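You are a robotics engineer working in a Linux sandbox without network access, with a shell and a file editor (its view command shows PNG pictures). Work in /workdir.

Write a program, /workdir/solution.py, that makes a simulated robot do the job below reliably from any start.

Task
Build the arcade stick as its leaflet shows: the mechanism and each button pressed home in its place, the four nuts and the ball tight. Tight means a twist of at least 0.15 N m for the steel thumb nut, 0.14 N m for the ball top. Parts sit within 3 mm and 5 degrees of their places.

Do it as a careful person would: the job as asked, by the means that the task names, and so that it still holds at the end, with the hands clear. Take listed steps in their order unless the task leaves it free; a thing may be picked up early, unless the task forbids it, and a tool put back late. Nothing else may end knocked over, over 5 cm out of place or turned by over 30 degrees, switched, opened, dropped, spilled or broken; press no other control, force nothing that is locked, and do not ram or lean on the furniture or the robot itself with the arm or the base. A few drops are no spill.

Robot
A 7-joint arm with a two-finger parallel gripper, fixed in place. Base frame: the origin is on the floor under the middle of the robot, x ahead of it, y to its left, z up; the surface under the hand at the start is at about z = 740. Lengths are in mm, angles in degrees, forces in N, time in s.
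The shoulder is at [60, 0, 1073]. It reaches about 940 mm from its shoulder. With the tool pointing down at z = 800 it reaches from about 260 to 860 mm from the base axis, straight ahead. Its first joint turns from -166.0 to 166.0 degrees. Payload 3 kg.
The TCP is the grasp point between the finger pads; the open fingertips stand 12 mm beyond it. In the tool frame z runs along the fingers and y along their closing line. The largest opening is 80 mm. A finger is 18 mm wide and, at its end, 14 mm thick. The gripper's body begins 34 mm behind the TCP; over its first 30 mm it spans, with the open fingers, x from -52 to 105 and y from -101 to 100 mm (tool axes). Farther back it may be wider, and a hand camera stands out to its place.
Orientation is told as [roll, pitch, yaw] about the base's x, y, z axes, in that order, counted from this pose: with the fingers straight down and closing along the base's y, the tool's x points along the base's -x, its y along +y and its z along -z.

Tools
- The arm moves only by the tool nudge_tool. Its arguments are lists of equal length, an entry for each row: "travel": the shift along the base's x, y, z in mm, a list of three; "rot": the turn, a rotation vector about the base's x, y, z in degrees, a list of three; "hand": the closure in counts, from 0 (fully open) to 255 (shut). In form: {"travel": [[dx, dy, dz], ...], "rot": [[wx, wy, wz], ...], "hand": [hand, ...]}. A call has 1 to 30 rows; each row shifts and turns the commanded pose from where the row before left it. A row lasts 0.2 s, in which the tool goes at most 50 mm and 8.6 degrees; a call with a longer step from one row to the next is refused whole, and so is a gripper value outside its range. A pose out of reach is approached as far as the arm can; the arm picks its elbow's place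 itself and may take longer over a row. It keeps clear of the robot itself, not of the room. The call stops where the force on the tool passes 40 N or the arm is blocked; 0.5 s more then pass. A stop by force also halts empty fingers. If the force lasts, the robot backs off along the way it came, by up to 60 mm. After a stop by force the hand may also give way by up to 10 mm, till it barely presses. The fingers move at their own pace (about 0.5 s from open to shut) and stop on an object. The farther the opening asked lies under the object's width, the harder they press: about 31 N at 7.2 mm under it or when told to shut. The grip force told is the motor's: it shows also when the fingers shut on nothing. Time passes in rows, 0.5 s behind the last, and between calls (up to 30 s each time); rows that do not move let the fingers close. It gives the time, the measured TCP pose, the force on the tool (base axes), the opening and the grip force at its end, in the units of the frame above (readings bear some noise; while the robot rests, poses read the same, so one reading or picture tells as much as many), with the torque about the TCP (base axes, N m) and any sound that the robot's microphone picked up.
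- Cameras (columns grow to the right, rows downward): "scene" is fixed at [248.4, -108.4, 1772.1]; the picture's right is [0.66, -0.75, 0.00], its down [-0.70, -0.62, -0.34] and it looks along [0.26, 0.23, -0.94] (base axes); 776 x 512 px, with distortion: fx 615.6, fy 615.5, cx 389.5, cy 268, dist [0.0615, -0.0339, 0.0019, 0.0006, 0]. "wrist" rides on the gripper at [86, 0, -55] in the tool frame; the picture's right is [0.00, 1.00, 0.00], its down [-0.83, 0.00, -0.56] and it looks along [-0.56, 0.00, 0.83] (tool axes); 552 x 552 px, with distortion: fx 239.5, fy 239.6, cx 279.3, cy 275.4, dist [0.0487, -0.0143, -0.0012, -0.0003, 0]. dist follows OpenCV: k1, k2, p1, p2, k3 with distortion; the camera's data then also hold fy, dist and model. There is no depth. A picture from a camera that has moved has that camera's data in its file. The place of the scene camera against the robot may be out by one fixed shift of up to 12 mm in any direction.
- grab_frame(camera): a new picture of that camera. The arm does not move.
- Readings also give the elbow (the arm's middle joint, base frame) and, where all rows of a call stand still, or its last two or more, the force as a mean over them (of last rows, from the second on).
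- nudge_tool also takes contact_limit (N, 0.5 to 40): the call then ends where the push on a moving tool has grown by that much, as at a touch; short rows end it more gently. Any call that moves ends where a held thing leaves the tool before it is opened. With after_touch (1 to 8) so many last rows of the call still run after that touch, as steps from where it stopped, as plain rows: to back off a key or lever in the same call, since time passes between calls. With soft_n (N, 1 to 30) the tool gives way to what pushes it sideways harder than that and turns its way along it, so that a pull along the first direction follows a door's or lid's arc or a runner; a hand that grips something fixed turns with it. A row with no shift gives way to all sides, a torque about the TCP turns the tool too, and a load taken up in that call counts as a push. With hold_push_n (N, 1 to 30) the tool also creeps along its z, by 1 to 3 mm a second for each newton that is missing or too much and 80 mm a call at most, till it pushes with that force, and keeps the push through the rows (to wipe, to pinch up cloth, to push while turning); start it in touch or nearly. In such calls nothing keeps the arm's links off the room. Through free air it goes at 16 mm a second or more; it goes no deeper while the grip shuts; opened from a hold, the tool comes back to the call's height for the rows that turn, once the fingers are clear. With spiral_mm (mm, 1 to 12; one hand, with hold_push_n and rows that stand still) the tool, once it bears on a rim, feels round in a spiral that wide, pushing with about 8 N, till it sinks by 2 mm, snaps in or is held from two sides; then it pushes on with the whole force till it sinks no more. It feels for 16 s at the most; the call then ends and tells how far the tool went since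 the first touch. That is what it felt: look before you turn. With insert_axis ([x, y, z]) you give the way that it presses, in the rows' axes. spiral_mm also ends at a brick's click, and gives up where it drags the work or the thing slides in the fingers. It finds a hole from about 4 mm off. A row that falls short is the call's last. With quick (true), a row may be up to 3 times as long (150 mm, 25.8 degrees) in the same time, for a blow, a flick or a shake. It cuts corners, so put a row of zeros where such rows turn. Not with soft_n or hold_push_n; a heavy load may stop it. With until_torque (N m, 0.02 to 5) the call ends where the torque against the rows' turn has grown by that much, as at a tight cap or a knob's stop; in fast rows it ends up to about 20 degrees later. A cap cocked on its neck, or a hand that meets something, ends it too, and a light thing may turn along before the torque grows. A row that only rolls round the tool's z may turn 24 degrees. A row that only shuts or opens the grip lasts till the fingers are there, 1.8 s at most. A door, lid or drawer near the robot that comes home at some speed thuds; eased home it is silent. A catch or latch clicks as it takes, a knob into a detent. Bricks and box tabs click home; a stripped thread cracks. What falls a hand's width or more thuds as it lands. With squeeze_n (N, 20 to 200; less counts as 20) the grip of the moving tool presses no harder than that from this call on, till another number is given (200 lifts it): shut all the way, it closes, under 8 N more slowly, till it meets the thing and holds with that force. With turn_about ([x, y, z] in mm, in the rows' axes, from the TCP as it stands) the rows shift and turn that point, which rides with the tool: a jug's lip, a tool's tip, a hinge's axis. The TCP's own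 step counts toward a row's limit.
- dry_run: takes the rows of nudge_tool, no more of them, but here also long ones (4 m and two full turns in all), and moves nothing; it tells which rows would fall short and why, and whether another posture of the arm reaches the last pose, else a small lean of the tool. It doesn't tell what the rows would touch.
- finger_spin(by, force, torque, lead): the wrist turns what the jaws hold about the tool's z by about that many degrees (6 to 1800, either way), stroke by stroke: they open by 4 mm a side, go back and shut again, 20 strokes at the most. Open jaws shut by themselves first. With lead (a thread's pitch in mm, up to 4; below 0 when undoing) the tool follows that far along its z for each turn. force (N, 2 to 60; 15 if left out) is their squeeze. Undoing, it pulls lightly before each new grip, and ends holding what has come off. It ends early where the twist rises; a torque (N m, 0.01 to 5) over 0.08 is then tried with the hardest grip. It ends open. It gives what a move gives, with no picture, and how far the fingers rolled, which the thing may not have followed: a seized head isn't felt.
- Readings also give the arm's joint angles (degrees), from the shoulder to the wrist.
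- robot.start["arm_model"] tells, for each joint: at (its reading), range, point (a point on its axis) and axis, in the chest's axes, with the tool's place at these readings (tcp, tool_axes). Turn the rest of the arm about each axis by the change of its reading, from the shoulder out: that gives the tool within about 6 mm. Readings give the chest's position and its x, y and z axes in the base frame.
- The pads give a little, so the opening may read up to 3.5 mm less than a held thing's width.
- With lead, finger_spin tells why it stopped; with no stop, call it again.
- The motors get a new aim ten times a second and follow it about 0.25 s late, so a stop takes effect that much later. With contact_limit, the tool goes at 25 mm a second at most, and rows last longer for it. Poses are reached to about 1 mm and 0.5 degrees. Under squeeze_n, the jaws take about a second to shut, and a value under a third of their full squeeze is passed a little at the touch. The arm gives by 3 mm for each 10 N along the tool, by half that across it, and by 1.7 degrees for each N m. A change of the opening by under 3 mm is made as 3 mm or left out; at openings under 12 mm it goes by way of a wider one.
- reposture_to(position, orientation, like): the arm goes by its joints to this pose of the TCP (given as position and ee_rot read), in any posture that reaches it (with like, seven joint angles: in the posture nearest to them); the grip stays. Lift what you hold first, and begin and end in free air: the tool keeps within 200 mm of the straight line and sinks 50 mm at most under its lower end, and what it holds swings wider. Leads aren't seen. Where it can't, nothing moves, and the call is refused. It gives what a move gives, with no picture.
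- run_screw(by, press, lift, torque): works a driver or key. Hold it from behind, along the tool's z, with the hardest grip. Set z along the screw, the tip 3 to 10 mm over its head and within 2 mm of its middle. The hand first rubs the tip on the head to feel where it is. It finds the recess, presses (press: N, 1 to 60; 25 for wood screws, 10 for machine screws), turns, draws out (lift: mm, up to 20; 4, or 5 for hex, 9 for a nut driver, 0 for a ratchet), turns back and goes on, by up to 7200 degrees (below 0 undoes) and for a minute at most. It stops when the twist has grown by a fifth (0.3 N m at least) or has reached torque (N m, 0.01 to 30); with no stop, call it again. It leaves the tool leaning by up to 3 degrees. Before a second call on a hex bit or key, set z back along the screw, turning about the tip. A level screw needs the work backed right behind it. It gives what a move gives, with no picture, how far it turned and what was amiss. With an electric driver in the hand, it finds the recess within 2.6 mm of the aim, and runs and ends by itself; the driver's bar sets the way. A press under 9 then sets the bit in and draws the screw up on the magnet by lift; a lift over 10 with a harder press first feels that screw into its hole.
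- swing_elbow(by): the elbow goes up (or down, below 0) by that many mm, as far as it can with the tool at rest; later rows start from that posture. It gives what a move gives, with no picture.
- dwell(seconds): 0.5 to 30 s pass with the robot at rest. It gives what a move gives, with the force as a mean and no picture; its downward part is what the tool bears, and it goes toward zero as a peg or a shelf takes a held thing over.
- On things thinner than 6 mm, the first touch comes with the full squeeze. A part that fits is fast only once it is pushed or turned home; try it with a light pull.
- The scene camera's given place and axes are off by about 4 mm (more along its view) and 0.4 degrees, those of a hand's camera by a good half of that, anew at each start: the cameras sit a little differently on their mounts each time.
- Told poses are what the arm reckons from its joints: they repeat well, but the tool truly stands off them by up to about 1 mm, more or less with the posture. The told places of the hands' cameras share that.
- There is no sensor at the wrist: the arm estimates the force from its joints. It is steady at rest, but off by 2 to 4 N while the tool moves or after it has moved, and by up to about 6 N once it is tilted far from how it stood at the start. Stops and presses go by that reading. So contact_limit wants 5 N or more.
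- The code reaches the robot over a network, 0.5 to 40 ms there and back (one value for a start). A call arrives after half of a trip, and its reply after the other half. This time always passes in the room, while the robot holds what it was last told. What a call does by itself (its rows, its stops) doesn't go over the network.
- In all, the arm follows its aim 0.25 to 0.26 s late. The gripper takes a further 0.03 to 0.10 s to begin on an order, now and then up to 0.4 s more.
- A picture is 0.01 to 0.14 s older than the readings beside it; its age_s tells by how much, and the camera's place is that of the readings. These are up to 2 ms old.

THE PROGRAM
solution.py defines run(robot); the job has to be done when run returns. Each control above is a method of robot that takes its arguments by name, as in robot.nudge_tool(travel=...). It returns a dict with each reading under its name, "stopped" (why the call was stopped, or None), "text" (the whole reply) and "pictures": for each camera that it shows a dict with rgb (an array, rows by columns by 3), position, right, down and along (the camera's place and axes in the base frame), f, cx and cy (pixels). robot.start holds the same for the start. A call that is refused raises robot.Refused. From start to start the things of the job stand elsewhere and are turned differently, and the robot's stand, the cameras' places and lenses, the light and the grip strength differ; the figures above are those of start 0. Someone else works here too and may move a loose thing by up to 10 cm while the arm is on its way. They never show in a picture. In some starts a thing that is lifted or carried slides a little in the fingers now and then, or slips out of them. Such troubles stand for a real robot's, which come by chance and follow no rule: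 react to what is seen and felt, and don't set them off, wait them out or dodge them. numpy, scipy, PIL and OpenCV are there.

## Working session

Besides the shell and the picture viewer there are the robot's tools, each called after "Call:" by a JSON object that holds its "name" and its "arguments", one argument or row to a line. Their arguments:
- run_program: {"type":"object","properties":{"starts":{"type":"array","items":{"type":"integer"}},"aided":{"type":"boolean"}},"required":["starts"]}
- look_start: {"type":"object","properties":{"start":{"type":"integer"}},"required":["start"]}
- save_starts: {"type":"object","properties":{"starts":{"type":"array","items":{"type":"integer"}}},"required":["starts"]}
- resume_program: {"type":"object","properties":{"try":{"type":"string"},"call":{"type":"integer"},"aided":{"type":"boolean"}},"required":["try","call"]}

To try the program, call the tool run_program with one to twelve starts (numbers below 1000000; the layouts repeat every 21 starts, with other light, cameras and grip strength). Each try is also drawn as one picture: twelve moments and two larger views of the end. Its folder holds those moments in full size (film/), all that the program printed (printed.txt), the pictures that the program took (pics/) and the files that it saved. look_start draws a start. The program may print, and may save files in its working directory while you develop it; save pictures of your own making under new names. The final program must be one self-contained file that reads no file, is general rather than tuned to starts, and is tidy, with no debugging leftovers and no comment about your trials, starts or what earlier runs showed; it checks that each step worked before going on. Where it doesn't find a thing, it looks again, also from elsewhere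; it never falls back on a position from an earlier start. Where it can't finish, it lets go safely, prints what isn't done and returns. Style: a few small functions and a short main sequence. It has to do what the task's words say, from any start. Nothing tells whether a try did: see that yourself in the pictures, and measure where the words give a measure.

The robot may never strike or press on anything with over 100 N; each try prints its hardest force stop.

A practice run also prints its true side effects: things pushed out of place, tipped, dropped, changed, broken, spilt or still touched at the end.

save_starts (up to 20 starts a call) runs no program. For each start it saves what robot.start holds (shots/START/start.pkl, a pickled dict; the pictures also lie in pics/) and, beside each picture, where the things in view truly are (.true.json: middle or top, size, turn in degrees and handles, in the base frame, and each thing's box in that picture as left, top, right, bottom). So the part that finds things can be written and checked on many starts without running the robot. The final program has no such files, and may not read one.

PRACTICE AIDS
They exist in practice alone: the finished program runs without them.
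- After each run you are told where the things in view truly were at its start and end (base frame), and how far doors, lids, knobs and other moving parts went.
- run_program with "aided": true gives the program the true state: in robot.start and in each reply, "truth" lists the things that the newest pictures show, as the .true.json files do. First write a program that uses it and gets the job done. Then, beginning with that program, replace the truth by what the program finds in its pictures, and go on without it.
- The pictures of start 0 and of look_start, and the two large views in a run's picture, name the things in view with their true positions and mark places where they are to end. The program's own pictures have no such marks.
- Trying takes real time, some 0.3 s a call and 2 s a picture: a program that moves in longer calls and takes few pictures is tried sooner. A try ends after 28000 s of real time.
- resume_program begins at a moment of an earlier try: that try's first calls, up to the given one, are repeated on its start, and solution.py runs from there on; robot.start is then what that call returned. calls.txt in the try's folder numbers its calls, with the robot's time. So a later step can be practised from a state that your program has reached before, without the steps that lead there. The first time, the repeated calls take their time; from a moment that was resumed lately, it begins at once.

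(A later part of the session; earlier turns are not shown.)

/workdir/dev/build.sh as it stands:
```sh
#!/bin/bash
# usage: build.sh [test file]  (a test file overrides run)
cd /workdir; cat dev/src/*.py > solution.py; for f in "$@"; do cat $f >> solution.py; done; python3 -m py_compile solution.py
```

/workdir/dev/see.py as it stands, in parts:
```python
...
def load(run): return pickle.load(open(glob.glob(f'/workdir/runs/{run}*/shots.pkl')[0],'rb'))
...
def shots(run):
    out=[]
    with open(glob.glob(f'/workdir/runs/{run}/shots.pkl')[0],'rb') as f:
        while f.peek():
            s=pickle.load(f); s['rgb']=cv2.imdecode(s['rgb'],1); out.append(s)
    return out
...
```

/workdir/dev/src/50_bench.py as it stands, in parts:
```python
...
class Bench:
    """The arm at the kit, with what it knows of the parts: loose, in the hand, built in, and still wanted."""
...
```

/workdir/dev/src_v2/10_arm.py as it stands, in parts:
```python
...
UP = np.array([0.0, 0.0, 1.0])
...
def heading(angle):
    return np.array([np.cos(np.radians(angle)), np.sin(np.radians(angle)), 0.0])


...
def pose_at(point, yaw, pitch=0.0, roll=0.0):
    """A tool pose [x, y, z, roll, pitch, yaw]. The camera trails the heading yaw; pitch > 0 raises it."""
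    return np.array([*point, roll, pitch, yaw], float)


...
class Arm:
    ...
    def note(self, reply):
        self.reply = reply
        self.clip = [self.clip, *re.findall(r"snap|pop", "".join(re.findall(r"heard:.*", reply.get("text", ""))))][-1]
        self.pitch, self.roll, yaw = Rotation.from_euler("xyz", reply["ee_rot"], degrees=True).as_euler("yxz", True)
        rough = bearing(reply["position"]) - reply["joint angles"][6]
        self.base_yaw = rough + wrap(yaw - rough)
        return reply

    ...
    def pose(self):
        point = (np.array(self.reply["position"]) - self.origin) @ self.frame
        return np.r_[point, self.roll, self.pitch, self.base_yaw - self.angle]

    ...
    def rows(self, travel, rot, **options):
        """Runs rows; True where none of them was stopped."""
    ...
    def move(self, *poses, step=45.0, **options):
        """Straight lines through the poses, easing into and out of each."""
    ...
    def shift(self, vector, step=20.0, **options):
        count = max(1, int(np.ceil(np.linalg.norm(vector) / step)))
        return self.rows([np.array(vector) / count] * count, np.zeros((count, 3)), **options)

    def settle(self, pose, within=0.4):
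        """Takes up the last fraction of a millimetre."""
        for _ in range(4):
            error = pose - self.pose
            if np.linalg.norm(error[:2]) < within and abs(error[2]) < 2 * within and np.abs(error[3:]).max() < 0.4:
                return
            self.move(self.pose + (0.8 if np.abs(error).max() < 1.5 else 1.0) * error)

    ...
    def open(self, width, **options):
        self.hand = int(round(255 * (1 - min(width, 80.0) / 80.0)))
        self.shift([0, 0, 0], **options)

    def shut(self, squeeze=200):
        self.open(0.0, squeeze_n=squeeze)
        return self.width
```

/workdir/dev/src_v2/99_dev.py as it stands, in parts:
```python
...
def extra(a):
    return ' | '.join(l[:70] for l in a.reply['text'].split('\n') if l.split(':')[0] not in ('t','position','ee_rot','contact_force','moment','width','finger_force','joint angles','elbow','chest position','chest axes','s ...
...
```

```bash
cd /workdir; grep -c crack runs/031*/log.txt
```

```text
runs/031_start1/log.txt:0
runs/031_start11/log.txt:0
runs/031_start12/log.txt:0
runs/031_start17/log.txt:0
runs/031_start23/log.txt:0
runs/031_start24/log.txt:0
runs/031_start25/log.txt:0
runs/031_start26/log.txt:0
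runs/031_start27/log.txt:0
runs/031_start30/log.txt:0
runs/031_start34/log.txt:0
runs/031_start37/log.txt:0
```

```bash
cd /workdir; n=$(grep -n finge runs/031_start1/calls.log | head -1 | cut -d: -f1); sed -n "$((n-4)),$((n+42))p" runs/031_start1/calls.log | cut -c1-220
```

```text
211 387.8 nudge 1 {'squeeze_n': 200} [-116.1  -71.    86.9] [0.0, 0.2, 134.8] w 29.4 F [0.4 0.  1.2] M [-0.29, -0.21, 0.02] 
212 388.9 nudge 3  [-116.1  -71.4  104.9] [-0.1, 0.2, 134.8] w 29.4 F [-0.9 -0.5  0.2] M [-0.08, -0.23, -0.02] 
213 390.1 nudge 1 {'squeeze_n': 200} [-116.1  -71.2  105. ] [-0.1, 0.2, 134.8] w 32.3 F [-0.9 -0.5  0.2] M [-0.07, -0.23, -0.02] 
214 391.8 nudge 6 {'contact_limit': 8} [-116.2  -71.2   85.3] [0.3, -0.2, 134.8] w 32.3 F [-0.9 -0.5  0.9] M [-0.25, -0.38, -0.01] 
215 451.9 finge 0 {'by': 1800, 'force': 15, 'torque': 0.15, 'lead': 1.0} [-115.3  -71.3   84. ] [-0.4, 0.7, -56.3] w 31.3 F [-0.2  0.5  0.9] M [-0.09, -0.2, 0.06] 
216 452.6 nudge 1 {'squeeze_n': 200} [-115.3  -71.3   84. ] [-0.4, 0.7, -56.3] w 31.3 F [-0.3  0.4  0.9] M [-0.09, -0.2, 0.06] 
217 453.3 nudge 1  [-116.2  -70.4   84.8] [0.0, 0.4, -56.3] w 31.3 F [ 0.3 -0.4  0.5] M [0.0, -0.27, -0.04] 
218 454.1 nudge 1  [-116.   -71.4   85.1] [0.1, -0.3, -56.3] w 31.3 F [-0.3 -1.   1.1] M [0.04, -0.3, 0.03] 
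219 454.8 nudge 1  [-116.2  -71.6   84.9] [0.1, -0.3, -56.2] w 31.3 F [-0.7 -0.7  0.7] M [0.06, -0.25, 0.08] 
220 455.5 nudge 1  [-115.3  -70.7   84.6] [-0.3, 0.0, -56.3] w 31.3 F [ 0.9  0.4 -0.9] M [0.06, -0.13, 0.05] 
221 530.4 finge 0 {'by': 1800, 'force': 15, 'torque': 0.15, 'lead': 1.0} [-115.7  -71.3   83.4] [-0.1, 0.1, 91.5] w 31.3 F [0.8 0.3 1.3] M [0.0, -0.22, -0.06] the twist at the wrist rose to the torque asked for
222 531.1 nudge 1 {'squeeze_n': 200} [-115.7  -71.3   83.5] [-0.1, 0.1, 91.5] w 31.3 F [0.8 0.2 1.4] M [-0.01, -0.22, -0.07] 
223 531.9 nudge 1  [-115.7  -71.2   82. ] [-0.1, 0.1, 91.5] w 31.3 F [0.7 0.3 0.9] M [-0.01, -0.19, -0.13] 
224 532.6 nudge 1  [-116.5  -70.7   82.1] [0.0, 0.1, 91.5] w 31.3 F [1.6 0.2 1.3] M [0.06, -0.12, -0.12] 
225 533.3 nudge 1  [-116.   -71.4   82.1] [-0.1, 0.1, 91.5] w 31.3 F [ 1.6 -0.1  0.9] M [0.02, -0.1, -0.05] 
226 534.2 nudge 1 {'squeeze_n': 200} [-116.   -71.2   82.1] [-0.1, 0.1, 91.5] w 18.9 F [ 2.3 -0.1  1. ] M [0.07, -0.12, -0.1] 
227 537.5 nudge 14  [-115.7  -71.3   82.1] [0.0, -0.1, 67.5] w 18.9 F [0.6 0.4 1.4] M [0.02, 0.0, 0.09] 
228 538.5 nudge 1 {'squeeze_n': 200} [-115.7  -71.3   82.1] [0.0, -0.1, 67.5] w 31.9 F [0.5 0.9 0.9] M [0.01, -0.09, 0.05] 
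229 539.4 nudge 1 {'squeeze_n': 200} [-115.7  -71.3   82.1] [0.0, -0.1, 67.5] w 18.9 F [0.2 0.9 0.9] M [0.01, -0.09, 0.06] 
230 542.7 nudge 14  [-115.7  -71.1   82.1] [0.0, -0.1, 43.6] w 18.9 F [ 0.2 -0.1 -0.9] M [-0.09, -0.27, 0.07] 
231 543.6 nudge 1 {'squeeze_n': 200} [-115.7  -71.1   82.1] [0.0, -0.1, 43.6] w 31.9 F [ 0.1 -0.6 -0.6] M [-0.04, -0.32, -0.04] 
232 544.3 nudge 1  [-116.2  -70.4   85.1] [0.0, -0.1, 43.6] w 31.9 F [ 0.2  0.4 -0.3] M [-0.15, -0.21, -0.19] 
233 545.1 nudge 1  [-116.4  -71.7   85. ] [0.0, -0.1, 43.6] w 31.9 F [-0.   0.1  0.8] M [-0.16, -0.2, -0.09] 
234 545.8 nudge 1  [-115.5  -71.    84.9] [0.0, -0.1, 43.6] w 31.9 F [-0.9 -0.5  0.3] M [-0.17, -0.25, -0.09] 
235 546.5 nudge 1  [-115.5  -71.1   84.8] [0.0, -0.1, 43.6] w 31.9 F [-0.9 -0.6  0.3] M [-0.17, -0.26, -0.09] 
236 607.7 finge 0 {'by': 1800, 'force': 15, 'torque': 0.15, 'lead': 1.0} [-114.8  -71.8   86.8] [-0.5, 0.3, -72.6] w 30.9 F [ 0.6 -0.1  1. ] M [-0.03, -0.14, -0.01] 
237 608.4 nudge 1 {'squeeze_n': 200} [-114.8  -71.7   86.8] [-0.5, 0.2, -72.6] w 30.9 F [ 0.6 -0.2  1.1] M [-0.03, -0.14, 0.0] 
238 611.1 nudge 11  [-115.3  -70.8   82. ] [0.0, 0.0, -2.7] w 30.9 F [ 0.  -0.6  1.3] M [0.08, -0.12, 0.07] 
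239 611.9 nudge 1  [-116.   -71.7   81.8] [-0.1, -0.1, -3.3] w 30.9 F [-0.2 -0.2  1. ] M [0.03, -0.06, -0.03] 
240 612.6 nudge 1  [-115.7  -70.2   81.7] [-0.1, -0.1, -3.3] w 30.9 F [ 0.4 -0.5  0. ] M [0.02, -0.06, 0.06] 
241 613.3 nudge 1  [-117.   -71.    81.6] [-0.1, -0.1, -3.3] w 30.9 F [ 0.3 -1.3 -0.2] M [0.05, -0.08, 0.08] 
242 614.2 nudge 1 {'squeeze_n': 200} [-116.2  -71.7   81.4] [0.1, 0.4, -2.9] w 18.9 F [ 1.1 -5.   0.8] M [-0.02, -0.07, 0.08] 
243 617.5 nudge 14  [-116.2  -71.3   81.4] [0.0, 0.3, -26.9] w 18.9 F [0.2 1.2 0.6] M [-0.1, -0.13, 0.04] 
244 618.5 nudge 1 {'squeeze_n': 200} [-116.1  -71.2   81.5] [0.0, 0.3, -26.9] w 31.9 F [0.2 0.4 0.6] M [-0.1, -0.16, -0.01] 
245 620.0 nudge 5  [-115.7  -70.2   82.4] [0.0, -0.2, -3.1] w 31.9 F [0.3 0.  1.1] M [0.0, -0.15, -0.08] 
246 620.7 nudge 1  [-116.2  -71.1   82.4] [0.0, -0.2, -3.2] w 31.9 F [-0.1  0.2  0.7] M [-0.06, -0.2, -0.08] 
247 621.6 nudge 1 {'squeeze_n': 200} [-116.2  -72.2   82. ] [-0.1, 0.3, -3.2] w 18.9 F [ 1.  -1.   0.5] M [0.08, -0.22, -0.07] 
248 625.0 nudge 14  [-116.1  -71.7   82.1] [0.0, 0.2, -27.3] w 18.9 F [ 0.1 -1.1  0.7] M [0.06, -0.18, -0.02] 
249 625.9 nudge 1 {'squeeze_n': 200} [-116.1  -71.7   82.1] [0.0, 0.2, -27.3] w 31.9 F [-0.1 -0.1  0.5] M [-0.05, -0.1, -0.03] 
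250 626.6 nudge 1  [-116.2  -71.4   84.9] [0.2, -0.3, -27.3] w 31.9 F [ 0.2 -0.6  0.1] M [0.06, -0.27, -0.01] 
251 627.3 nudge 1  [-116.   -70.    84.7] [0.0, 0.2, -27.3] w 31.9 F [-0.1 -0.3  0.3] M [-0.02, -0.2, -0.02] 
252 628.0 nudge 1  [-116.3  -71.3   85. ] [0.0, 0.2, -27.3] w 31.9 F [-0.1  0.1  0.5] M [0.0, -0.17, -0.01] 
253 628.8 nudge 1  [-116.7  -71.5   85.1] [0.2, -0.2, -27.3] w 31.9 F [-0.2  0.4  1.2] M [0.03, -0.16, 0.02] 
254 696.2 finge 0 {'by': 1800, 'force': 15, 'torque': 0.15, 'lead': 1.0} [-115.6  -71.3   86. ] [0.2, 0.4, -56.6] w 30.0 F [ 0.1 -1.   0.7] M [0.01, -0.1, 0.02] 
255 697.4 nudge 1 {'squeeze_n': 200} [-115.6  -71.3   86.1] [0.2, 0.4, -56.6] w 33.0 F [ 0.1 -1.   0.8] M [0.02, -0.1, 0.03] 
256 699.8 nudge 9  [-116.1  -71.1   81.8] [-0.1, 0.1, -3.4] w 33.0 F [-1.6  0.4 -0.6] M [-0.28, 0.01, 0.03] 
257 700.7 nudge 1 {'squeeze_n': 200} [-115.7  -71.6   81.7] [-0.1, 0.1, -3.4] w 18.9 F [-1.1 -1.4 -0.4] M [-0.5, -0.09, 0.0] 
```

```bash
cd /workdir; cat /tmp/e3.py; head -c 600 /tmp/am14.py; echo; head -5 runs/031_start1/log.txt; sed -n 212,223p runs/031_start1/calls.txt | cut -c1-200; python3 - <<'E'
import pickle
f=open('runs/031_start1/shots.pkl','rb')
S=[]
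try:
    while 1: S.append(pickle.load(f))
except EOFError: pass
for s in S:
    if s['call']>200 and s['truth']:
        for t in s['truth']:
            if 'nut' in t['name']: print(s['call'], t); break
        break
for s in S:
    if s['call']>200 and s['truth']:
        print(s['call'], s['tag'], [(t['centre'], t.get('yaw', t.get('turn'))) for t in s['truth'] if 'nut' in t['name'] and t['centre'][2]>800])
E
```

```text
def setup(robot):
    robot.start.setdefault('arm_model', ARM_MODEL)
    b = Bench(robot); a = b.arm; a.origin, a.angle = np.array([399.2, 569.4, 740.]), -45.33; a.hand = 255
    return b, a
def s(a, tag=''):
    r = a.reply; print(tag, a.pose[[0,1,2,5]], 'F', np.array(r['contact_force']) @ a.frame, 'M', r['moment'][2], extra(a)[:70])
def pull(a):
    a.shut(); z = a.pose[2]; s(a, ' pull0')
    for _ in range(4):
        a.shift(1.0 * UP); a.rows(np.zeros((2, 3)), np.zeros((2, 3))); print('   up', round(a.pose[2] - z, 1), a.reply['contact_force'], extra(a)[:60])
    a.shift(-4 * UP); s(a, ' pull back'); a.open(47); s(a, ' open')


def run(robot):
    b, a = setup(robot)
    a.shift((118 - a.pose[2]) * UP, step=1.5, contact_limit=6); a.open(47, squeeze_n=200)
    P = np.array([-69.8, -3.7, 118.])
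    for by in (1800, 1800):
        a.settle(pose_at(P, a.pose[5])); a.note(robot.finger_spin(by=by, force=15, torque=0.15, lead=1.0)); a.open(47, squeeze_n=200)
    def curve(n, d):
        out = []
        for _ in range(n):
            a.rows(np.zeros((3, 3)), [[0, 0, -d / 3]] * 3); out.append((round(a.pose[5], 1), a.reply['moment'][2], extra(a)[:12]))
        print(' '.join(f'{y}:{m}{e}' for y, m, e in out))
    a.settle(pose_at(P - 3 * UP, 150)); s(a, 'free'); curve(5, 2)
    for sq in (20, 200):
        a.settle(pose_at(P - 3 * UP, 150)); a.shut(sq); s(a, f'grip{sq}'); print(a.reply['finger_force']); curve(10, 2); a.open(47, squeeze_n=200); s(a, ' open')
        print([(t['name'], t['yaw']) for t in robot.grab_frame(camera='wrist')['truth'] if t['name'][:4] in ('ball', 'joys', 'cont')])
    for k in range(4):
        a.settle(pose_at(P - 3 * UP + [0.3 * k, 0, 0], 150)); a.note(robot.finger_spin(by=60, force=30, torque=0.25, lead=1.0)); s(a, 'spin'); a.open(47, squeeze_n=200); print(a.clip)
ARM_MODEL = {'at': [65.58, -17.57, 1.32, 147.35, 0.58, 50.23, 66.63], 'range': [[-164.0, 164.0], [-99.0, 99.0], [-164.0, 164.0], [6.0, 174.0], [-164.0, 164.0], [-33.0, 179.0], [-209.0, 119.0]], 'point': [[60.0, 0.0, 0.0], [60.0, 0.0, 0.0], [20.6, -86.9, 301.3], [51.3, -14.5, 326.2], [189.3, 304.9, 143.8], [189.3, 304.9, 143.8], [224.4, 385.5, 36.8]], 'axis': [[0.0, 0.0, 1.0], [-0.9105, 0.4134, 0.0], [-0.1248, -0.2749, 0.9533], [-0.9194, 0.3933, -0.007], [0.3063, 0.7048, -0.6399], [-0.9169, 0.3992, 0.0008], [-0.0008, 0.0001, -1.0]], 'slides': [False, False, False, False, False, False, False], '
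mount match 0.76
kit [329.6 569.2 740. ] -45.27 [0.06, -0.17, 1.61, -0.16, -0.1, -0.0]
stock 18 missing []
step 0 joystick mechanism call 34 t 52.6 wall 22:51:02 cpu 32
  examine joystick mechanism 0.76 0.76 2 [-200.  -198.1   37. ] T94.0 az90 yaw179.7 [ 1.5 -0.2 -1.3]
212 388.9 s nudge_tool
213 390.1 s nudge_tool
214 391.8 s nudge_tool
215 451.9 s finger_spin
216 452.6 s nudge_tool
217 453.3 s nudge_tool
218 454.1 s nudge_tool
219 454.8 s nudge_tool
220 455.5 s nudge_tool
221 530.4 s finger_spin
222 531.1 s nudge_tool
223 531.9 s nudge_tool
201 {'name': 'steel thumb nut', 'centre': [197.0, 536.0, 756.0], 'size': [20.0, 20.0, 11.0], 'yaw': 90.0, 'tilt': 0, 'foot_top_z': [751.0, 762.0]}
201 3 []
209 3 [([197.0, 601.0, 831.0], 45.0)]
303 3 [([196.0, 601.0, 812.0], 158.0)]
305 3 [([196.0, 601.0, 812.0], 158.0)]
403 3 [([196.0, 600.0, 812.0], 153.0)]
405 3 [([196.0, 600.0, 812.0], 153.0)]
491 3 [([195.0, 600.0, 812.0], 150.0)]
493 3 [([195.0, 600.0, 812.0], 150.0)]
591 3 [([195.0, 599.0, 812.0], 147.0)]
593 3 [([195.0, 599.0, 812.0], 147.0)]
610 3 [([195.0, 599.0, 812.0], 147.0)]
612 3 [([195.0, 599.0, 812.0], 147.0)]
615 4 [([195.0, 599.0, 812.0], 147.0)]
617 4 [([195.0, 599.0, 812.0], 147.0)]
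620 4 [([195.0, 599.0, 812.0], 147.0)]
622 4 [([195.0, 599.0, 812.0], 147.0)]
627 4 [([195.0, 599.0, 812.0], 147.0)]
636 4 [([195.0, 599.0, 812.0], 147.0), ([360.0, 436.0, 831.0], 0.0)]
727 4 [([194.0, 599.0, 812.0], 147.0), ([359.0, 435.0, 812.0], 116.0)]
729 4 [([194.0, 599.0, 812.0], 147.0), ([359.0, 435.0, 812.0], 116.0)]
825 4 [([194.0, 599.0, 812.0], 147.0), ([358.0, 434.0, 812.0], 109.0)]
827 4 [([194.0, 599.0, 812.0], 147.0), ([358.0, 434.0, 812.0], 109.0)]
923 4 [([194.0, 600.0, 812.0], 147.0), ([356.0, 434.0, 812.0], 105.0)]
925 4 [([194.0, 600.0, 812.0], 147.0), ([356.0, 434.0, 812.0], 105.0)]
928 4 [([194.0, 600.0, 812.0], 147.0), ([356.0, 434.0, 812.0], 105.0)]
930 4 [([194.0, 600.0, 812.0], 147.0), ([356.0, 434.0, 812.0], 105.0)]
933 4 [([194.0, 600.0, 812.0], 147.0), ([356.0, 434.0, 812.0], 105.0)]
935 4 [([194.0, 600.0, 812.0], 147.0), ([356.0, 434.0, 812.0], 105.0)]
943 4 [([194.0, 600.0, 812.0], 147.0), ([356.0, 434.0, 812.0], 105.0)]
955 4 [([194.0, 600.0, 812.0], 146.0), ([356.0, 434.0, 812.0], 105.0)]
957 4 [([194.0, 600.0, 812.0], 146.0), ([356.0, 434.0, 812.0], 105.0)]
959 4 [([194.0, 600.0, 812.0], 146.0), ([356.0, 434.0, 812.0], 105.0)]
961 4 [([194.0, 600.0, 812.0], 146.0), ([356.0, 434.0, 812.0], 105.0)]
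965 4 [([194.0, 600.0, 812.0], 146.0), ([356.0, 434.0, 812.0], 105.0)]
976 4 [([194.0, 600.0, 812.0], 146.0), ([356.0, 434.0, 812.0], 105.0)]
978 4 [([194.0, 600.0, 812.0], 146.0), ([356.0, 434.0, 812.0], 105.0)]
981 4 [([194.0, 600.0, 812.0], 146.0), ([356.0, 434.0, 812.0], 105.0)]
983 4 [([194.0, 600.0, 812.0], 146.0), ([356.0, 434.0, 812.0], 105.0)]
989 4 [([194.0, 600.0, 812.0], 146.0), ([356.0, 434.0, 812.0], 105.0)]
1001 4 [([194.0, 600.0, 812.0], 146.0), ([356.0, 434.0, 812.0], 105.0)]
1003 4 [([194.0, 600.0, 812.0], 146.0), ([356.0, 434.0, 812.0], 105.0)]
1006 4 [([194.0, 600.0, 812.0], 146.0), ([356.0, 434.0, 812.0], 105.0)]
1008 4 [([194.0, 600.0, 812.0], 146.0), ([356.0, 434.0, 812.0], 105.0)]
1011 4 [([194.0, 600.0, 812.0], 146.0), ([356.0, 434.0, 812.0], 105.0)]
```

```bash
cd /workdir; python3 - <<'E'
import pickle
st=pickle.load(open('shots/1/start.pkl','rb'))
open('/tmp/am1.py','w').write('ARM_MODEL = '+repr(st['arm_model'])+'\n')
E
grep follow runs/031_start1/log.txt | head -3
python3 - <<'E'
import pickle
f=open('/workdir/runs/031_start1/shots.pkl','rb')
try:
    while 1:
        s=pickle.load(f)
        if s['call']==209: print(s['origin'],s['angle'])
except EOFError: pass
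E
cat > /tmp/e4.py <<'E'
def setup(robot):
    robot.start.setdefault('arm_model', ARM_MODEL)
    b = Bench(robot); a = b.arm; a.origin, a.angle = np.array(ORIGIN), ANGLE; a.hand = int(255*(1-32/80))
    return b, a
def nut(robot):
    return [(t['centre'], t['yaw']) for t in robot.grab_frame(camera='wrist')['truth'] if 'nut' in t['name'] and t['centre'][2] > 800]
def run(robot):
    b, a = setup(robot)
    P = np.array([-116, -71, 82.])
    print(nut(robot))
    def curve(n, d, rows=3):
        out = []
        for _ in range(n):
            a.rows(np.zeros((rows, 3)), [[0, 0, -d / rows]] * rows); out.append(a.reply['moment'][2])
        print('   ', out, 'mean', round(np.mean(out[1:]), 3), 'w', a.width, a.reply['finger_force'], a.reply['contact_force'])
    a.settle(pose_at(P, 200)); print('free'); curve(10, 6)
    a.settle(pose_at(P, 200)); print('free back'); curve(10, -3)
    for z, sq in ((82, 20), (82, 200), (80.5, 200), (79.7, 200), (84, 200)):
        a.settle(pose_at([-116, -71, z], 200)); a.shut(sq); print('grip', z, sq, a.pose); curve(10, 6); a.open(32, squeeze_n=200); print('  open', a.pose[5], a.reply['moment'][2], nut(robot))
    for tq in (0.15, 0.2, 0.3, 0.5):
        a.settle(pose_at([-116, -71, 83], 200)); r = a.note(robot.finger_spin(by=60, force=15, torque=tq, lead=1.0)); print(tq, extra(a), a.pose, nut(robot)); a.open(32, squeeze_n=200)
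    print(r['text'])
E
```

```text
  follow 0.81 [ 0.1 -0.5  0.3] 0.0
  follow 0.86 [-0.3 -0.8 -0.6] 0.0
  follow 0.64 [-5.7 -3.3  4. ] 0.0
[329.31254691 568.74349585 740.        ] -45.27448180720557
```

```bash
cd /workdir; echo "ORIGIN, ANGLE = [329.31, 568.74, 740.], -45.274" >> /tmp/am1.py; dev/build.sh /tmp/am1.py /tmp/e4.py
```

```text
(no output)
```

Call:
{"name": "resume_program", "arguments": {
  "try": "031_start1",
  "call": 222,
  "aided": true
}}

```text
start 1: the program ran to its end; ended at 694 s after 125 calls; force stops 0; side effects: none; picture: runs/032_start1/film.png
truly, at the start (base frame, mm): encoder board middle [-7.0, 707.0, 769.0], turned -45.0 degrees; control panel middle [141.0, 803.0, 777.0], turned -45.0 degrees; shaft sleeve middle [427.0, 361.0, 771.0], turned -174.0 degrees; dust washer middle [438.0, 297.0, 764.0], turned -45.0 degrees; joystick mechanism middle [76.0, 601.0, 775.0], turned 44.0 degrees; ball top middle [385.0, 275.0, 767.0], turned -48.0 degrees; steel thumb nut middle [197.0, 536.0, 756.0], turned 90.0 degrees; steel thumb nut middle [206.0, 486.0, 756.0], turned -45.0 degrees; steel thumb nut middle [266.0, 471.0, 756.0], turned 24.0 degrees; steel thumb nut middle [286.0, 407.0, 756.0], turned -45.0 degrees; arcade button middle [552.0, 334.0, 770.0], turned -45.0 degrees; arcade button middle [631.0, 458.0, 768.0], turned -102.0 degrees; arcade button middle [644.0, 336.0, 770.0], turned -45.0 degrees; arcade button middle [507.0, 380.0, 770.0], turned -45.0 degrees; arcade button middle [554.0, 426.0, 770.0], turned -45.0 degrees; arcade button middle [257.0, 360.0, 768.0], turned 53.0 degrees
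truly, at the end (base frame, mm): encoder board middle [363.0, 535.0, 770.0], turned 135.0 degrees; control panel middle [329.0, 569.0, 805.0], turned -45.0 degrees; shaft sleeve middle [427.0, 361.0, 771.0], turned -174.0 degrees; dust washer middle [438.0, 297.0, 764.0], turned -45.0 degrees; joystick mechanism middle [276.0, 616.0, 801.0], turned 135.0 degrees; ball top middle [385.0, 275.0, 767.0], turned -48.0 degrees; steel thumb nut middle [197.0, 536.0, 756.0], turned 90.0 degrees; steel thumb nut middle [196.0, 601.0, 812.0], turned 160.0 degrees; steel thumb nut middle [266.0, 471.0, 756.0], turned 24.0 degrees; steel thumb nut middle [286.0, 407.0, 756.0], turned -45.0 degrees; arcade button middle [552.0, 334.0, 770.0], turned -45.0 degrees; arcade button middle [631.0, 458.0, 768.0], turned -102.0 degrees; arcade button middle [644.0, 336.0, 770.0], turned -45.0 degrees; arcade button middle [507.0, 380.0, 770.0], turned -45.0 degrees; arcade button middle [554.0, 426.0, 770.0], turned -45.0 degrees; arcade button middle [257.0, 360.0, 768.0], turned 53.0 degrees
[([196.0, 601.0, 812.0], 174.0)]
free
    [-0.01, -0.11, 0.0, -0.07, -0.06, 0.03, 0.06, 0.02, -0.08, -0.07] mean -0.031 w 31.3 0.1 [-0.1, -0.4, 0.7]
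free back
    [0.02, 0.03, -0.04, -0.13, -0.08, -0.05, -0.23, -0.08, -0.01, 0.01] mean -0.064 w 31.3 0.0 [-0.3, 0.2, -0.7]
grip 82 20 [-115.7  -71.4   81.6    0.2    0.2  200.1]
    [0.01, -0.11, 0.02, 0.08, 0.14, -0.18, -0.11, -0.1, -0.08, -0.01] mean -0.039 w 19.1 18.2 [-0.9, -0.6, 0.1]
  open 140.17400000000004 -0.05 [([196.0, 601.0, 812.0], 172.0)]
grip 82 200 [-115.6  -71.2   82.1   -0.1    0.   199.9]
    [-0.03, -0.03, 0.05, 0.01, 0.07, -0.05, 0.11, 0.15, 0.18, 0.04] mean 0.059 w 18.7 31.0 [0.0, 1.0, -1.2]
  open 139.974 -0.09 [([197.0, 601.0, 812.0], 166.0)]
grip 80.5 200 [-115.4  -71.1   81.    -0.1   -0.1  200.2]
    [-0.03, -0.04, 0.04, 0.1, 0.15, 0.03, -0.07, 0.06, 0.09, -0.06] mean 0.033 w 18.7 31.0 [0.2, 0.2, 1.5]
  open 139.87399999999997 -0.13 [([197.0, 601.0, 812.0], 164.0)]
grip 79.7 200 [-116.2  -71.8   80.6   -0.2   -0.1  199.9]
    [0.04, 0.09, -0.06, 0.1, 0.04, 0.06, -0.03, -0.09, 0.05, -0.13] mean 0.003 w 18.9 30.6 [-0.6, 0.0, 0.3]
  open 140.274 -0.17 [([196.0, 601.0, 812.0], 162.0)]
grip 84 200 [-115.9  -71.6   84.     0.    -0.1  200. ]
    [0.14, 0.19, 0.11, 0.12, 0.43, 0.19, 0.1, -0.04, 0.03, 0.12] mean 0.139 w 18.5 30.7 [-0.9, -0.3, 1.5]
  open 139.97400000000002 0.0 [([196.0, 601.0, 812.0], 161.0)]
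0.15 fingers rolled: 60.0 | strokes: 2 [-115.5  -71.4   83.3    0.1   -0.4  140.4] [([196.0, 601.0, 812.0], 161.0)]
0.2 fingers rolled: 60.0 | strokes: 1 [-116.   -71.4   82.8    0.1    0.   140.4] [([196.0, 601.0, 812.0], 161.0)]
0.3 fingers rolled: 60.0 | strokes: 1 [-115.8  -71.5   82.8    0.     0.   140.1] [([196.0, 601.0, 812.0], 161.0)]
0.5 fingers rolled: 60.0 | strokes: 1 [-116.   -71.2   82.7    0.1   -0.1  140.2] [([196.0, 601.0, 812.0], 160.0)]
t: 693.5
position: [197.1, 601.1, 822.7]
ee_rot: [0.1, -0.1, 94.9]
contact_force: [0.3, -1.3, 0.7]
mean force: [0.29, -1.27, 0.68]
moment: [0.01, -0.17, -0.22]
width: 31.1
finger_force: 0.1
joint angles: [54.3, 35.2, 23.3, 111.5, -21.7, 37.5, -3.6]
elbow: [176.0, 216.9, 1286.9]
chest position: [0.2, 0.2, 1073.0]
chest axes: [[1.0, 0.0, 0.0], [0.0, 1.0, 0.0], [0.0, 0.0, 1.0]]
fingers rolled: 60.0
strokes: 1
```

```bash
cd /workdir; cat > /tmp/e5.py <<'E'
def setup(robot):
    robot.start.setdefault('arm_model', ARM_MODEL)
    b = Bench(robot); a = b.arm; a.origin, a.angle = np.array(ORIGIN), ANGLE; a.hand = int(255*(1-32/80))
    return b, a
def nut(robot):
    return [(t['yaw']) for t in robot.grab_frame(camera='wrist')['truth'] if 'nut' in t['name'] and t['centre'][2] > 800]
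def run(robot):
    b, a = setup(robot)
    print(nut(robot))
    for grip in (1, 0):
      for d in (2, 8, 24):
        for thr in (0.15, 0.22, 0.3, 0.45):
            a.settle(pose_at([-116, -71, 82], 220))
            if grip: a.shut(200)
            n = min(30, 120 // d); m0 = a.reply['moment'][2]
            a.rows(np.zeros((n, 3)), [[0, 0, -d]] * n, until_torque=thr)
            went, m1, why = 220 - a.pose[5], a.reply['moment'][2], a.reply['stopped']
            a.open(32, squeeze_n=200)
            print(grip, d, thr, 'went', round(went), 'of', n * d, m0, m1, a.reply['moment'][2], nut(robot) if grip else '', (why or '')[:110] if thr < .2 else bool(why))
E
dev/build.sh /tmp/am1.py /tmp/e5.py
```

```text
(no output)
```

Call:
{"name": "resume_program", "arguments": {
  "try": "031_start1",
  "call": 222,
  "aided": true
}}

```text
start 1: the program ran to its end; ended at 727 s after 129 calls; force stops 0; side effects: none; picture: runs/033_start1/film.png
truly, at the start (base frame, mm): encoder board middle [-7.0, 707.0, 769.0], turned -45.0 degrees; control panel middle [141.0, 803.0, 777.0], turned -45.0 degrees; shaft sleeve middle [427.0, 361.0, 771.0], turned -174.0 degrees; dust washer middle [438.0, 297.0, 764.0], turned -45.0 degrees; joystick mechanism middle [76.0, 601.0, 775.0], turned 44.0 degrees; ball top middle [385.0, 275.0, 767.0], turned -48.0 degrees; steel thumb nut middle [197.0, 536.0, 756.0], turned 90.0 degrees; steel thumb nut middle [206.0, 486.0, 756.0], turned -45.0 degrees; steel thumb nut middle [266.0, 471.0, 756.0], turned 24.0 degrees; steel thumb nut middle [286.0, 407.0, 756.0], turned -45.0 degrees; arcade button middle [552.0, 334.0, 770.0], turned -45.0 degrees; arcade button middle [631.0, 458.0, 768.0], turned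 -102.0 degrees; arcade button middle [644.0, 336.0, 770.0], turned -45.0 degrees; arcade button middle [507.0, 380.0, 770.0], turned -45.0 degrees; arcade button middle [554.0, 426.0, 770.0], turned -45.0 degrees; arcade button middle [257.0, 360.0, 768.0], turned 53.0 degrees
truly, at the end (base frame, mm): encoder board middle [362.0, 535.0, 770.0], turned 135.0 degrees; control panel middle [329.0, 569.0, 805.0], turned -45.0 degrees; shaft sleeve middle [427.0, 361.0, 771.0], turned -174.0 degrees; dust washer middle [438.0, 297.0, 764.0], turned -45.0 degrees; ball top middle [385.0, 275.0, 767.0], turned -48.0 degrees; steel thumb nut middle [197.0, 536.0, 756.0], turned 90.0 degrees; steel thumb nut middle [196.0, 601.0, 812.0], turned 162.0 degrees; steel thumb nut middle [266.0, 471.0, 756.0], turned 24.0 degrees; steel thumb nut middle [286.0, 407.0, 756.0], turned -45.0 degrees; arcade button middle [552.0, 335.0, 770.0], turned -45.0 degrees; arcade button middle [631.0, 458.0, 768.0], turned -102.0 degrees; arcade button middle [644.0, 336.0, 770.0], turned -45.0 degrees; arcade button middle [507.0, 380.0, 770.0], turned -45.0 degrees; arcade button middle [554.0, 427.0, 770.0], turned -45.0 degrees; arcade button middle [257.0, 360.0, 768.0], turned 53.0 degrees; start button middle [599.0, 381.0, 770.0], turned -45.0 degrees
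[174.0]
1 2 0.15 went 1 of 60 -0.01 -0.1 -0.01 [175.0] stopped in row 2: the torque grew by the amount asked; the commanded pose is now the measured one
1 2 0.22 went 15 of 60 -0.02 0.0 0.06 [174.0] True
1 2 0.3 went 47 of 60 -0.04 -0.09 -0.02 [168.0] True
1 2 0.45 went 60 of 60 0.09 0.02 -0.02 [166.0] False
1 8 0.15 went 1 of 120 -0.18 -0.03 -0.11 [166.0] stopped in row 2: the torque grew by the amount asked; the commanded pose is now the measured one
1 8 0.22 went 3 of 120 -0.06 -0.09 -0.11 [166.0] True
1 8 0.3 went 97 of 120 -0.06 -0.15 -0.13 [165.0] True
1 8 0.45 went 120 of 120 -0.13 0.0 -0.02 [164.0] False
1 24 0.15 went 2 of 120 0.1 0.07 -0.01 [-179.0] stopped in row 2: the torque grew by the amount asked; the commanded pose is now the measured one
1 24 0.22 went 75 of 120 -0.03 0.07 0.0 [174.0] True
1 24 0.3 went 120 of 120 0.01 -0.01 -0.01 [163.0] False
1 24 0.45 went 120 of 120 -0.05 0.22 0.14 [162.0] False
0 2 0.15 went 6 of 60 -0.03 0.17 0.18  stopped in row 4: the torque grew by the amount asked; the commanded pose is now the measured one
0 2 0.22 went 52 of 60 -0.16 -0.11 -0.11  True
0 2 0.3 went 60 of 60 -0.03 0.06 0.05  False
0 2 0.45 went 60 of 60 -0.02 0.03 0.03  False
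0 8 0.15 went 120 of 120 0.12 -0.12 -0.04  
0 8 0.22 went 120 of 120 -0.03 -0.09 -0.09  False
0 8 0.3 went 44 of 120 -0.22 -0.05 -0.05  True
0 8 0.45 went 120 of 120 0.03 0.11 0.11  False
0 24 0.15 went 13 of 120 -0.11 0.03 -0.06  stopped in row 2: the torque grew by the amount asked; the commanded pose is now the measured one
0 24 0.22 went 120 of 120 -0.12 -0.02 0.0  False
0 24 0.3 went 120 of 120 -0.06 0.13 0.08  False
0 24 0.45 went 121 of 120 0.15 0.03 0.03  False
```

```bash
cd /workdir; cat > /tmp/e6.py <<'E'
def setup(robot):
    robot.start.setdefault('arm_model', ARM_MODEL)
    b = Bench(robot); a = b.arm; a.origin, a.angle = np.array(ORIGIN), ANGLE; a.hand = int(255*(1-32/80))
    return b, a
def nut(robot):
    return [(t['yaw'] % 360) for t in robot.grab_frame(camera='wrist')['truth'] if 'nut' in t['name'] and t['centre'][2] > 800]
def run(robot):
    b, a = setup(robot)
    M = lambda: a.reply['moment'][2]
    for k in range(4):
        a.settle(pose_at([-116, -71, 82], 220)); a.shut(200); out = [M()]
        a.rows(np.zeros((6, 3)), [[0, 0, -6]] * 6); out.append((M(), round(a.pose[5], 1)))
        for d in (0.5, 1, 4):
            a.note(robot.dwell(seconds=d)); out.append((M(), round(a.pose[5], 1)))
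        a.open(32, squeeze_n=200); out.append((M(), round(a.pose[5], 1))); print(out, nut(robot))
    for x, z in ((0, 80.5), (0, 82), (0, 84), (0, 86), (0, 88), (3, 82), (5.5, 82), (-5.5, 82), (5.5, 85), (8, 82), (0, 82)):
        a.settle(pose_at([-116, -71, 82], 170)); a.shut(200); a.rows(np.zeros((5, 3)), [[0, 0, 6]] * 5); a.open(32, squeeze_n=200); n0 = nut(robot)
        out = []
        for rep in range(2):
            c = np.array([-116, -71, z]); a.settle(pose_at(c + x * heading(220), 220)); a.shut(200)
            a.rows(np.zeros((12, 3)), [[0, 0, -6]] * 12, turn_about=(a.frame @ (-x * heading(220))).tolist()); m, w = M(), a.width
            a.open(32, squeeze_n=200); out.append((round(m - M(), 2), w, nut(robot)))
        print(x, z, n0, out)
E
dev/build.sh /tmp/am1.py /tmp/e6.py
```

```text
(no output)
```

Call:
{"name": "resume_program", "arguments": {
  "try": "031_start1",
  "call": 222,
  "aided": true
}}

```text
start 1: the program ran to its end; ended at 834 s after 251 calls; force stops 0; side effects: none; picture: runs/034_start1/film.png
truly, at the start (base frame, mm): encoder board middle [-7.0, 707.0, 769.0], turned -45.0 degrees; control panel middle [141.0, 803.0, 777.0], turned -45.0 degrees; shaft sleeve middle [427.0, 361.0, 771.0], turned -174.0 degrees; dust washer middle [438.0, 297.0, 764.0], turned -45.0 degrees; joystick mechanism middle [76.0, 601.0, 775.0], turned 44.0 degrees; ball top middle [385.0, 275.0, 767.0], turned -48.0 degrees; steel thumb nut middle [197.0, 536.0, 756.0], turned 90.0 degrees; steel thumb nut middle [206.0, 486.0, 756.0], turned -45.0 degrees; steel thumb nut middle [266.0, 471.0, 756.0], turned 24.0 degrees; steel thumb nut middle [286.0, 407.0, 756.0], turned -45.0 degrees; arcade button middle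 [552.0, 334.0, 770.0], turned -45.0 degrees; arcade button middle [631.0, 458.0, 768.0], turned -102.0 degrees; arcade button middle [644.0, 336.0, 770.0], turned -45.0 degrees; arcade button middle [507.0, 380.0, 770.0], turned -45.0 degrees; arcade button middle [554.0, 426.0, 770.0], turned -45.0 degrees; arcade button middle [257.0, 360.0, 768.0], turned 53.0 degrees
truly, at the end (base frame, mm): encoder board middle [357.0, 535.0, 770.0], turned 134.0 degrees; control panel middle [324.0, 569.0, 805.0], turned -46.0 degrees; shaft sleeve middle [427.0, 361.0, 771.0], turned -174.0 degrees; dust washer middle [439.0, 297.0, 764.0], turned -45.0 degrees; joystick mechanism middle [271.0, 616.0, 801.0], turned 134.0 degrees; ball top middle [386.0, 275.0, 767.0], turned -48.0 degrees; steel thumb nut middle [197.0, 536.0, 756.0], turned 90.0 degrees; steel thumb nut middle [191.0, 602.0, 812.0], turned 160.0 degrees; steel thumb nut middle [266.0, 471.0, 756.0], turned 24.0 degrees; steel thumb nut middle [286.0, 408.0, 756.0], turned -45.0 degrees; arcade button middle [552.0, 335.0, 770.0], turned -45.0 degrees; arcade button middle [631.0, 459.0, 768.0], turned -102.0 degrees; arcade button middle [644.0, 336.0, 770.0], turned -45.0 degrees; arcade button middle [507.0, 380.0, 770.0], turned -45.0 degrees; arcade button middle [554.0, 427.0, 770.0], turned -45.0 degrees; arcade button middle [257.0, 360.0, 768.0], turned 53.0 degrees
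[-0.05, (0.09, np.float64(184.3)), (0.0, np.float64(184.2)), (0.01, np.float64(184.2)), (-0.02, np.float64(184.2)), (-0.04, np.float64(184.2))] [170.0]
[0.01, (-0.08, np.float64(184.2)), (-0.17, np.float64(184.1)), (-0.2, np.float64(184.0)), (-0.17, np.float64(183.9)), (-0.2, np.float64(183.9))] [169.0]
[0.04, (0.05, np.float64(184.5)), (-0.02, np.float64(184.4)), (-0.02, np.float64(184.3)), (-0.04, np.float64(184.3)), (-0.01, np.float64(184.3))] [168.0]
[-0.01, (-0.04, np.float64(183.7)), (-0.12, np.float64(183.6)), (-0.16, np.float64(183.6)), (-0.14, np.float64(183.7)), (-0.13, np.float64(183.7))] [168.0]
0 80.5 [184.0] [(-0.04, 18.7, [167.0]), (0.12, 18.7, [166.0])]
0 82 [167.0] [(0.06, 18.7, [166.0]), (0.04, 18.7, [165.0])]
0 84 [166.0] [(0.06, 18.5, [165.0]), (0.1, 18.5, [164.0])]
0 86 [166.0] [(0.09, 18.5, [165.0]), (0.11, 18.7, [164.0])]
0 88 [165.0] [(0.07, 18.3, [165.0]), (0.06, 18.7, [164.0])]
3 82 [165.0] [(0.09, 18.9, [164.0]), (0.14, 18.9, [163.0])]
5.5 82 [164.0] [(-0.05, 18.1, [163.0]), (0.11, 18.9, [162.0])]
-5.5 82 [163.0] [(0.02, 18.9, [162.0]), (0.01, 0.0, [160.0])]
5.5 85 [161.0] [(0.09, 18.7, [161.0]), (0.04, 18.7, [161.0])]
8 82 [162.0] [(-0.01, 18.9, [161.0]), (0.04, 18.9, [161.0])]
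0 82 [161.0] [(0.13, 18.9, [161.0]), (0.07, 18.9, [160.0])]
```

```bash
cd /workdir; cat > /tmp/e7.py <<'E'
def setup(robot):
    robot.start.setdefault('arm_model', ARM_MODEL)
    b = Bench(robot); a = b.arm; a.origin, a.angle = np.array(ORIGIN), ANGLE; a.hand = int(255*(1-32/80))
    return b, a
def run(robot):
    b, a = setup(robot)
    for x, sq in ((0, 200), (0, 20), (5.5, 200), (0, 200)):
        c = np.array([-116, -71, 87]); a.settle(pose_at(c + x * heading(220), 220)); a.shut(sq); out = []
        f = a.reply['finger_force']
        for k in range(16):
            a.shift(-1 * UP); out.append((float(round(a.pose[2], 1)), a.reply['contact_force'][2]))
            if a.pose[2] < 81 or a.reply['stopped']: break
        a.note(robot.dwell(seconds=2)); out.append(('rest', float(round(a.pose[2], 1)), a.reply['contact_force'][2]))
        print(x, sq, f, a.width, out)
        a.shift((a.reply['contact_force'][2] * 0.3) * UP); a.open(32, squeeze_n=200); print(a.pose[2], a.reply['contact_force'])
    a.settle(pose_at([-116, -71, 100], 220)); robot.grab_frame(camera='wrist')
    a.move(pose_at([-116, -71, 84], 220)); robot.grab_frame(camera='wrist')
E
dev/build.sh /tmp/am1.py /tmp/e7.py
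```

```text
(no output)
```

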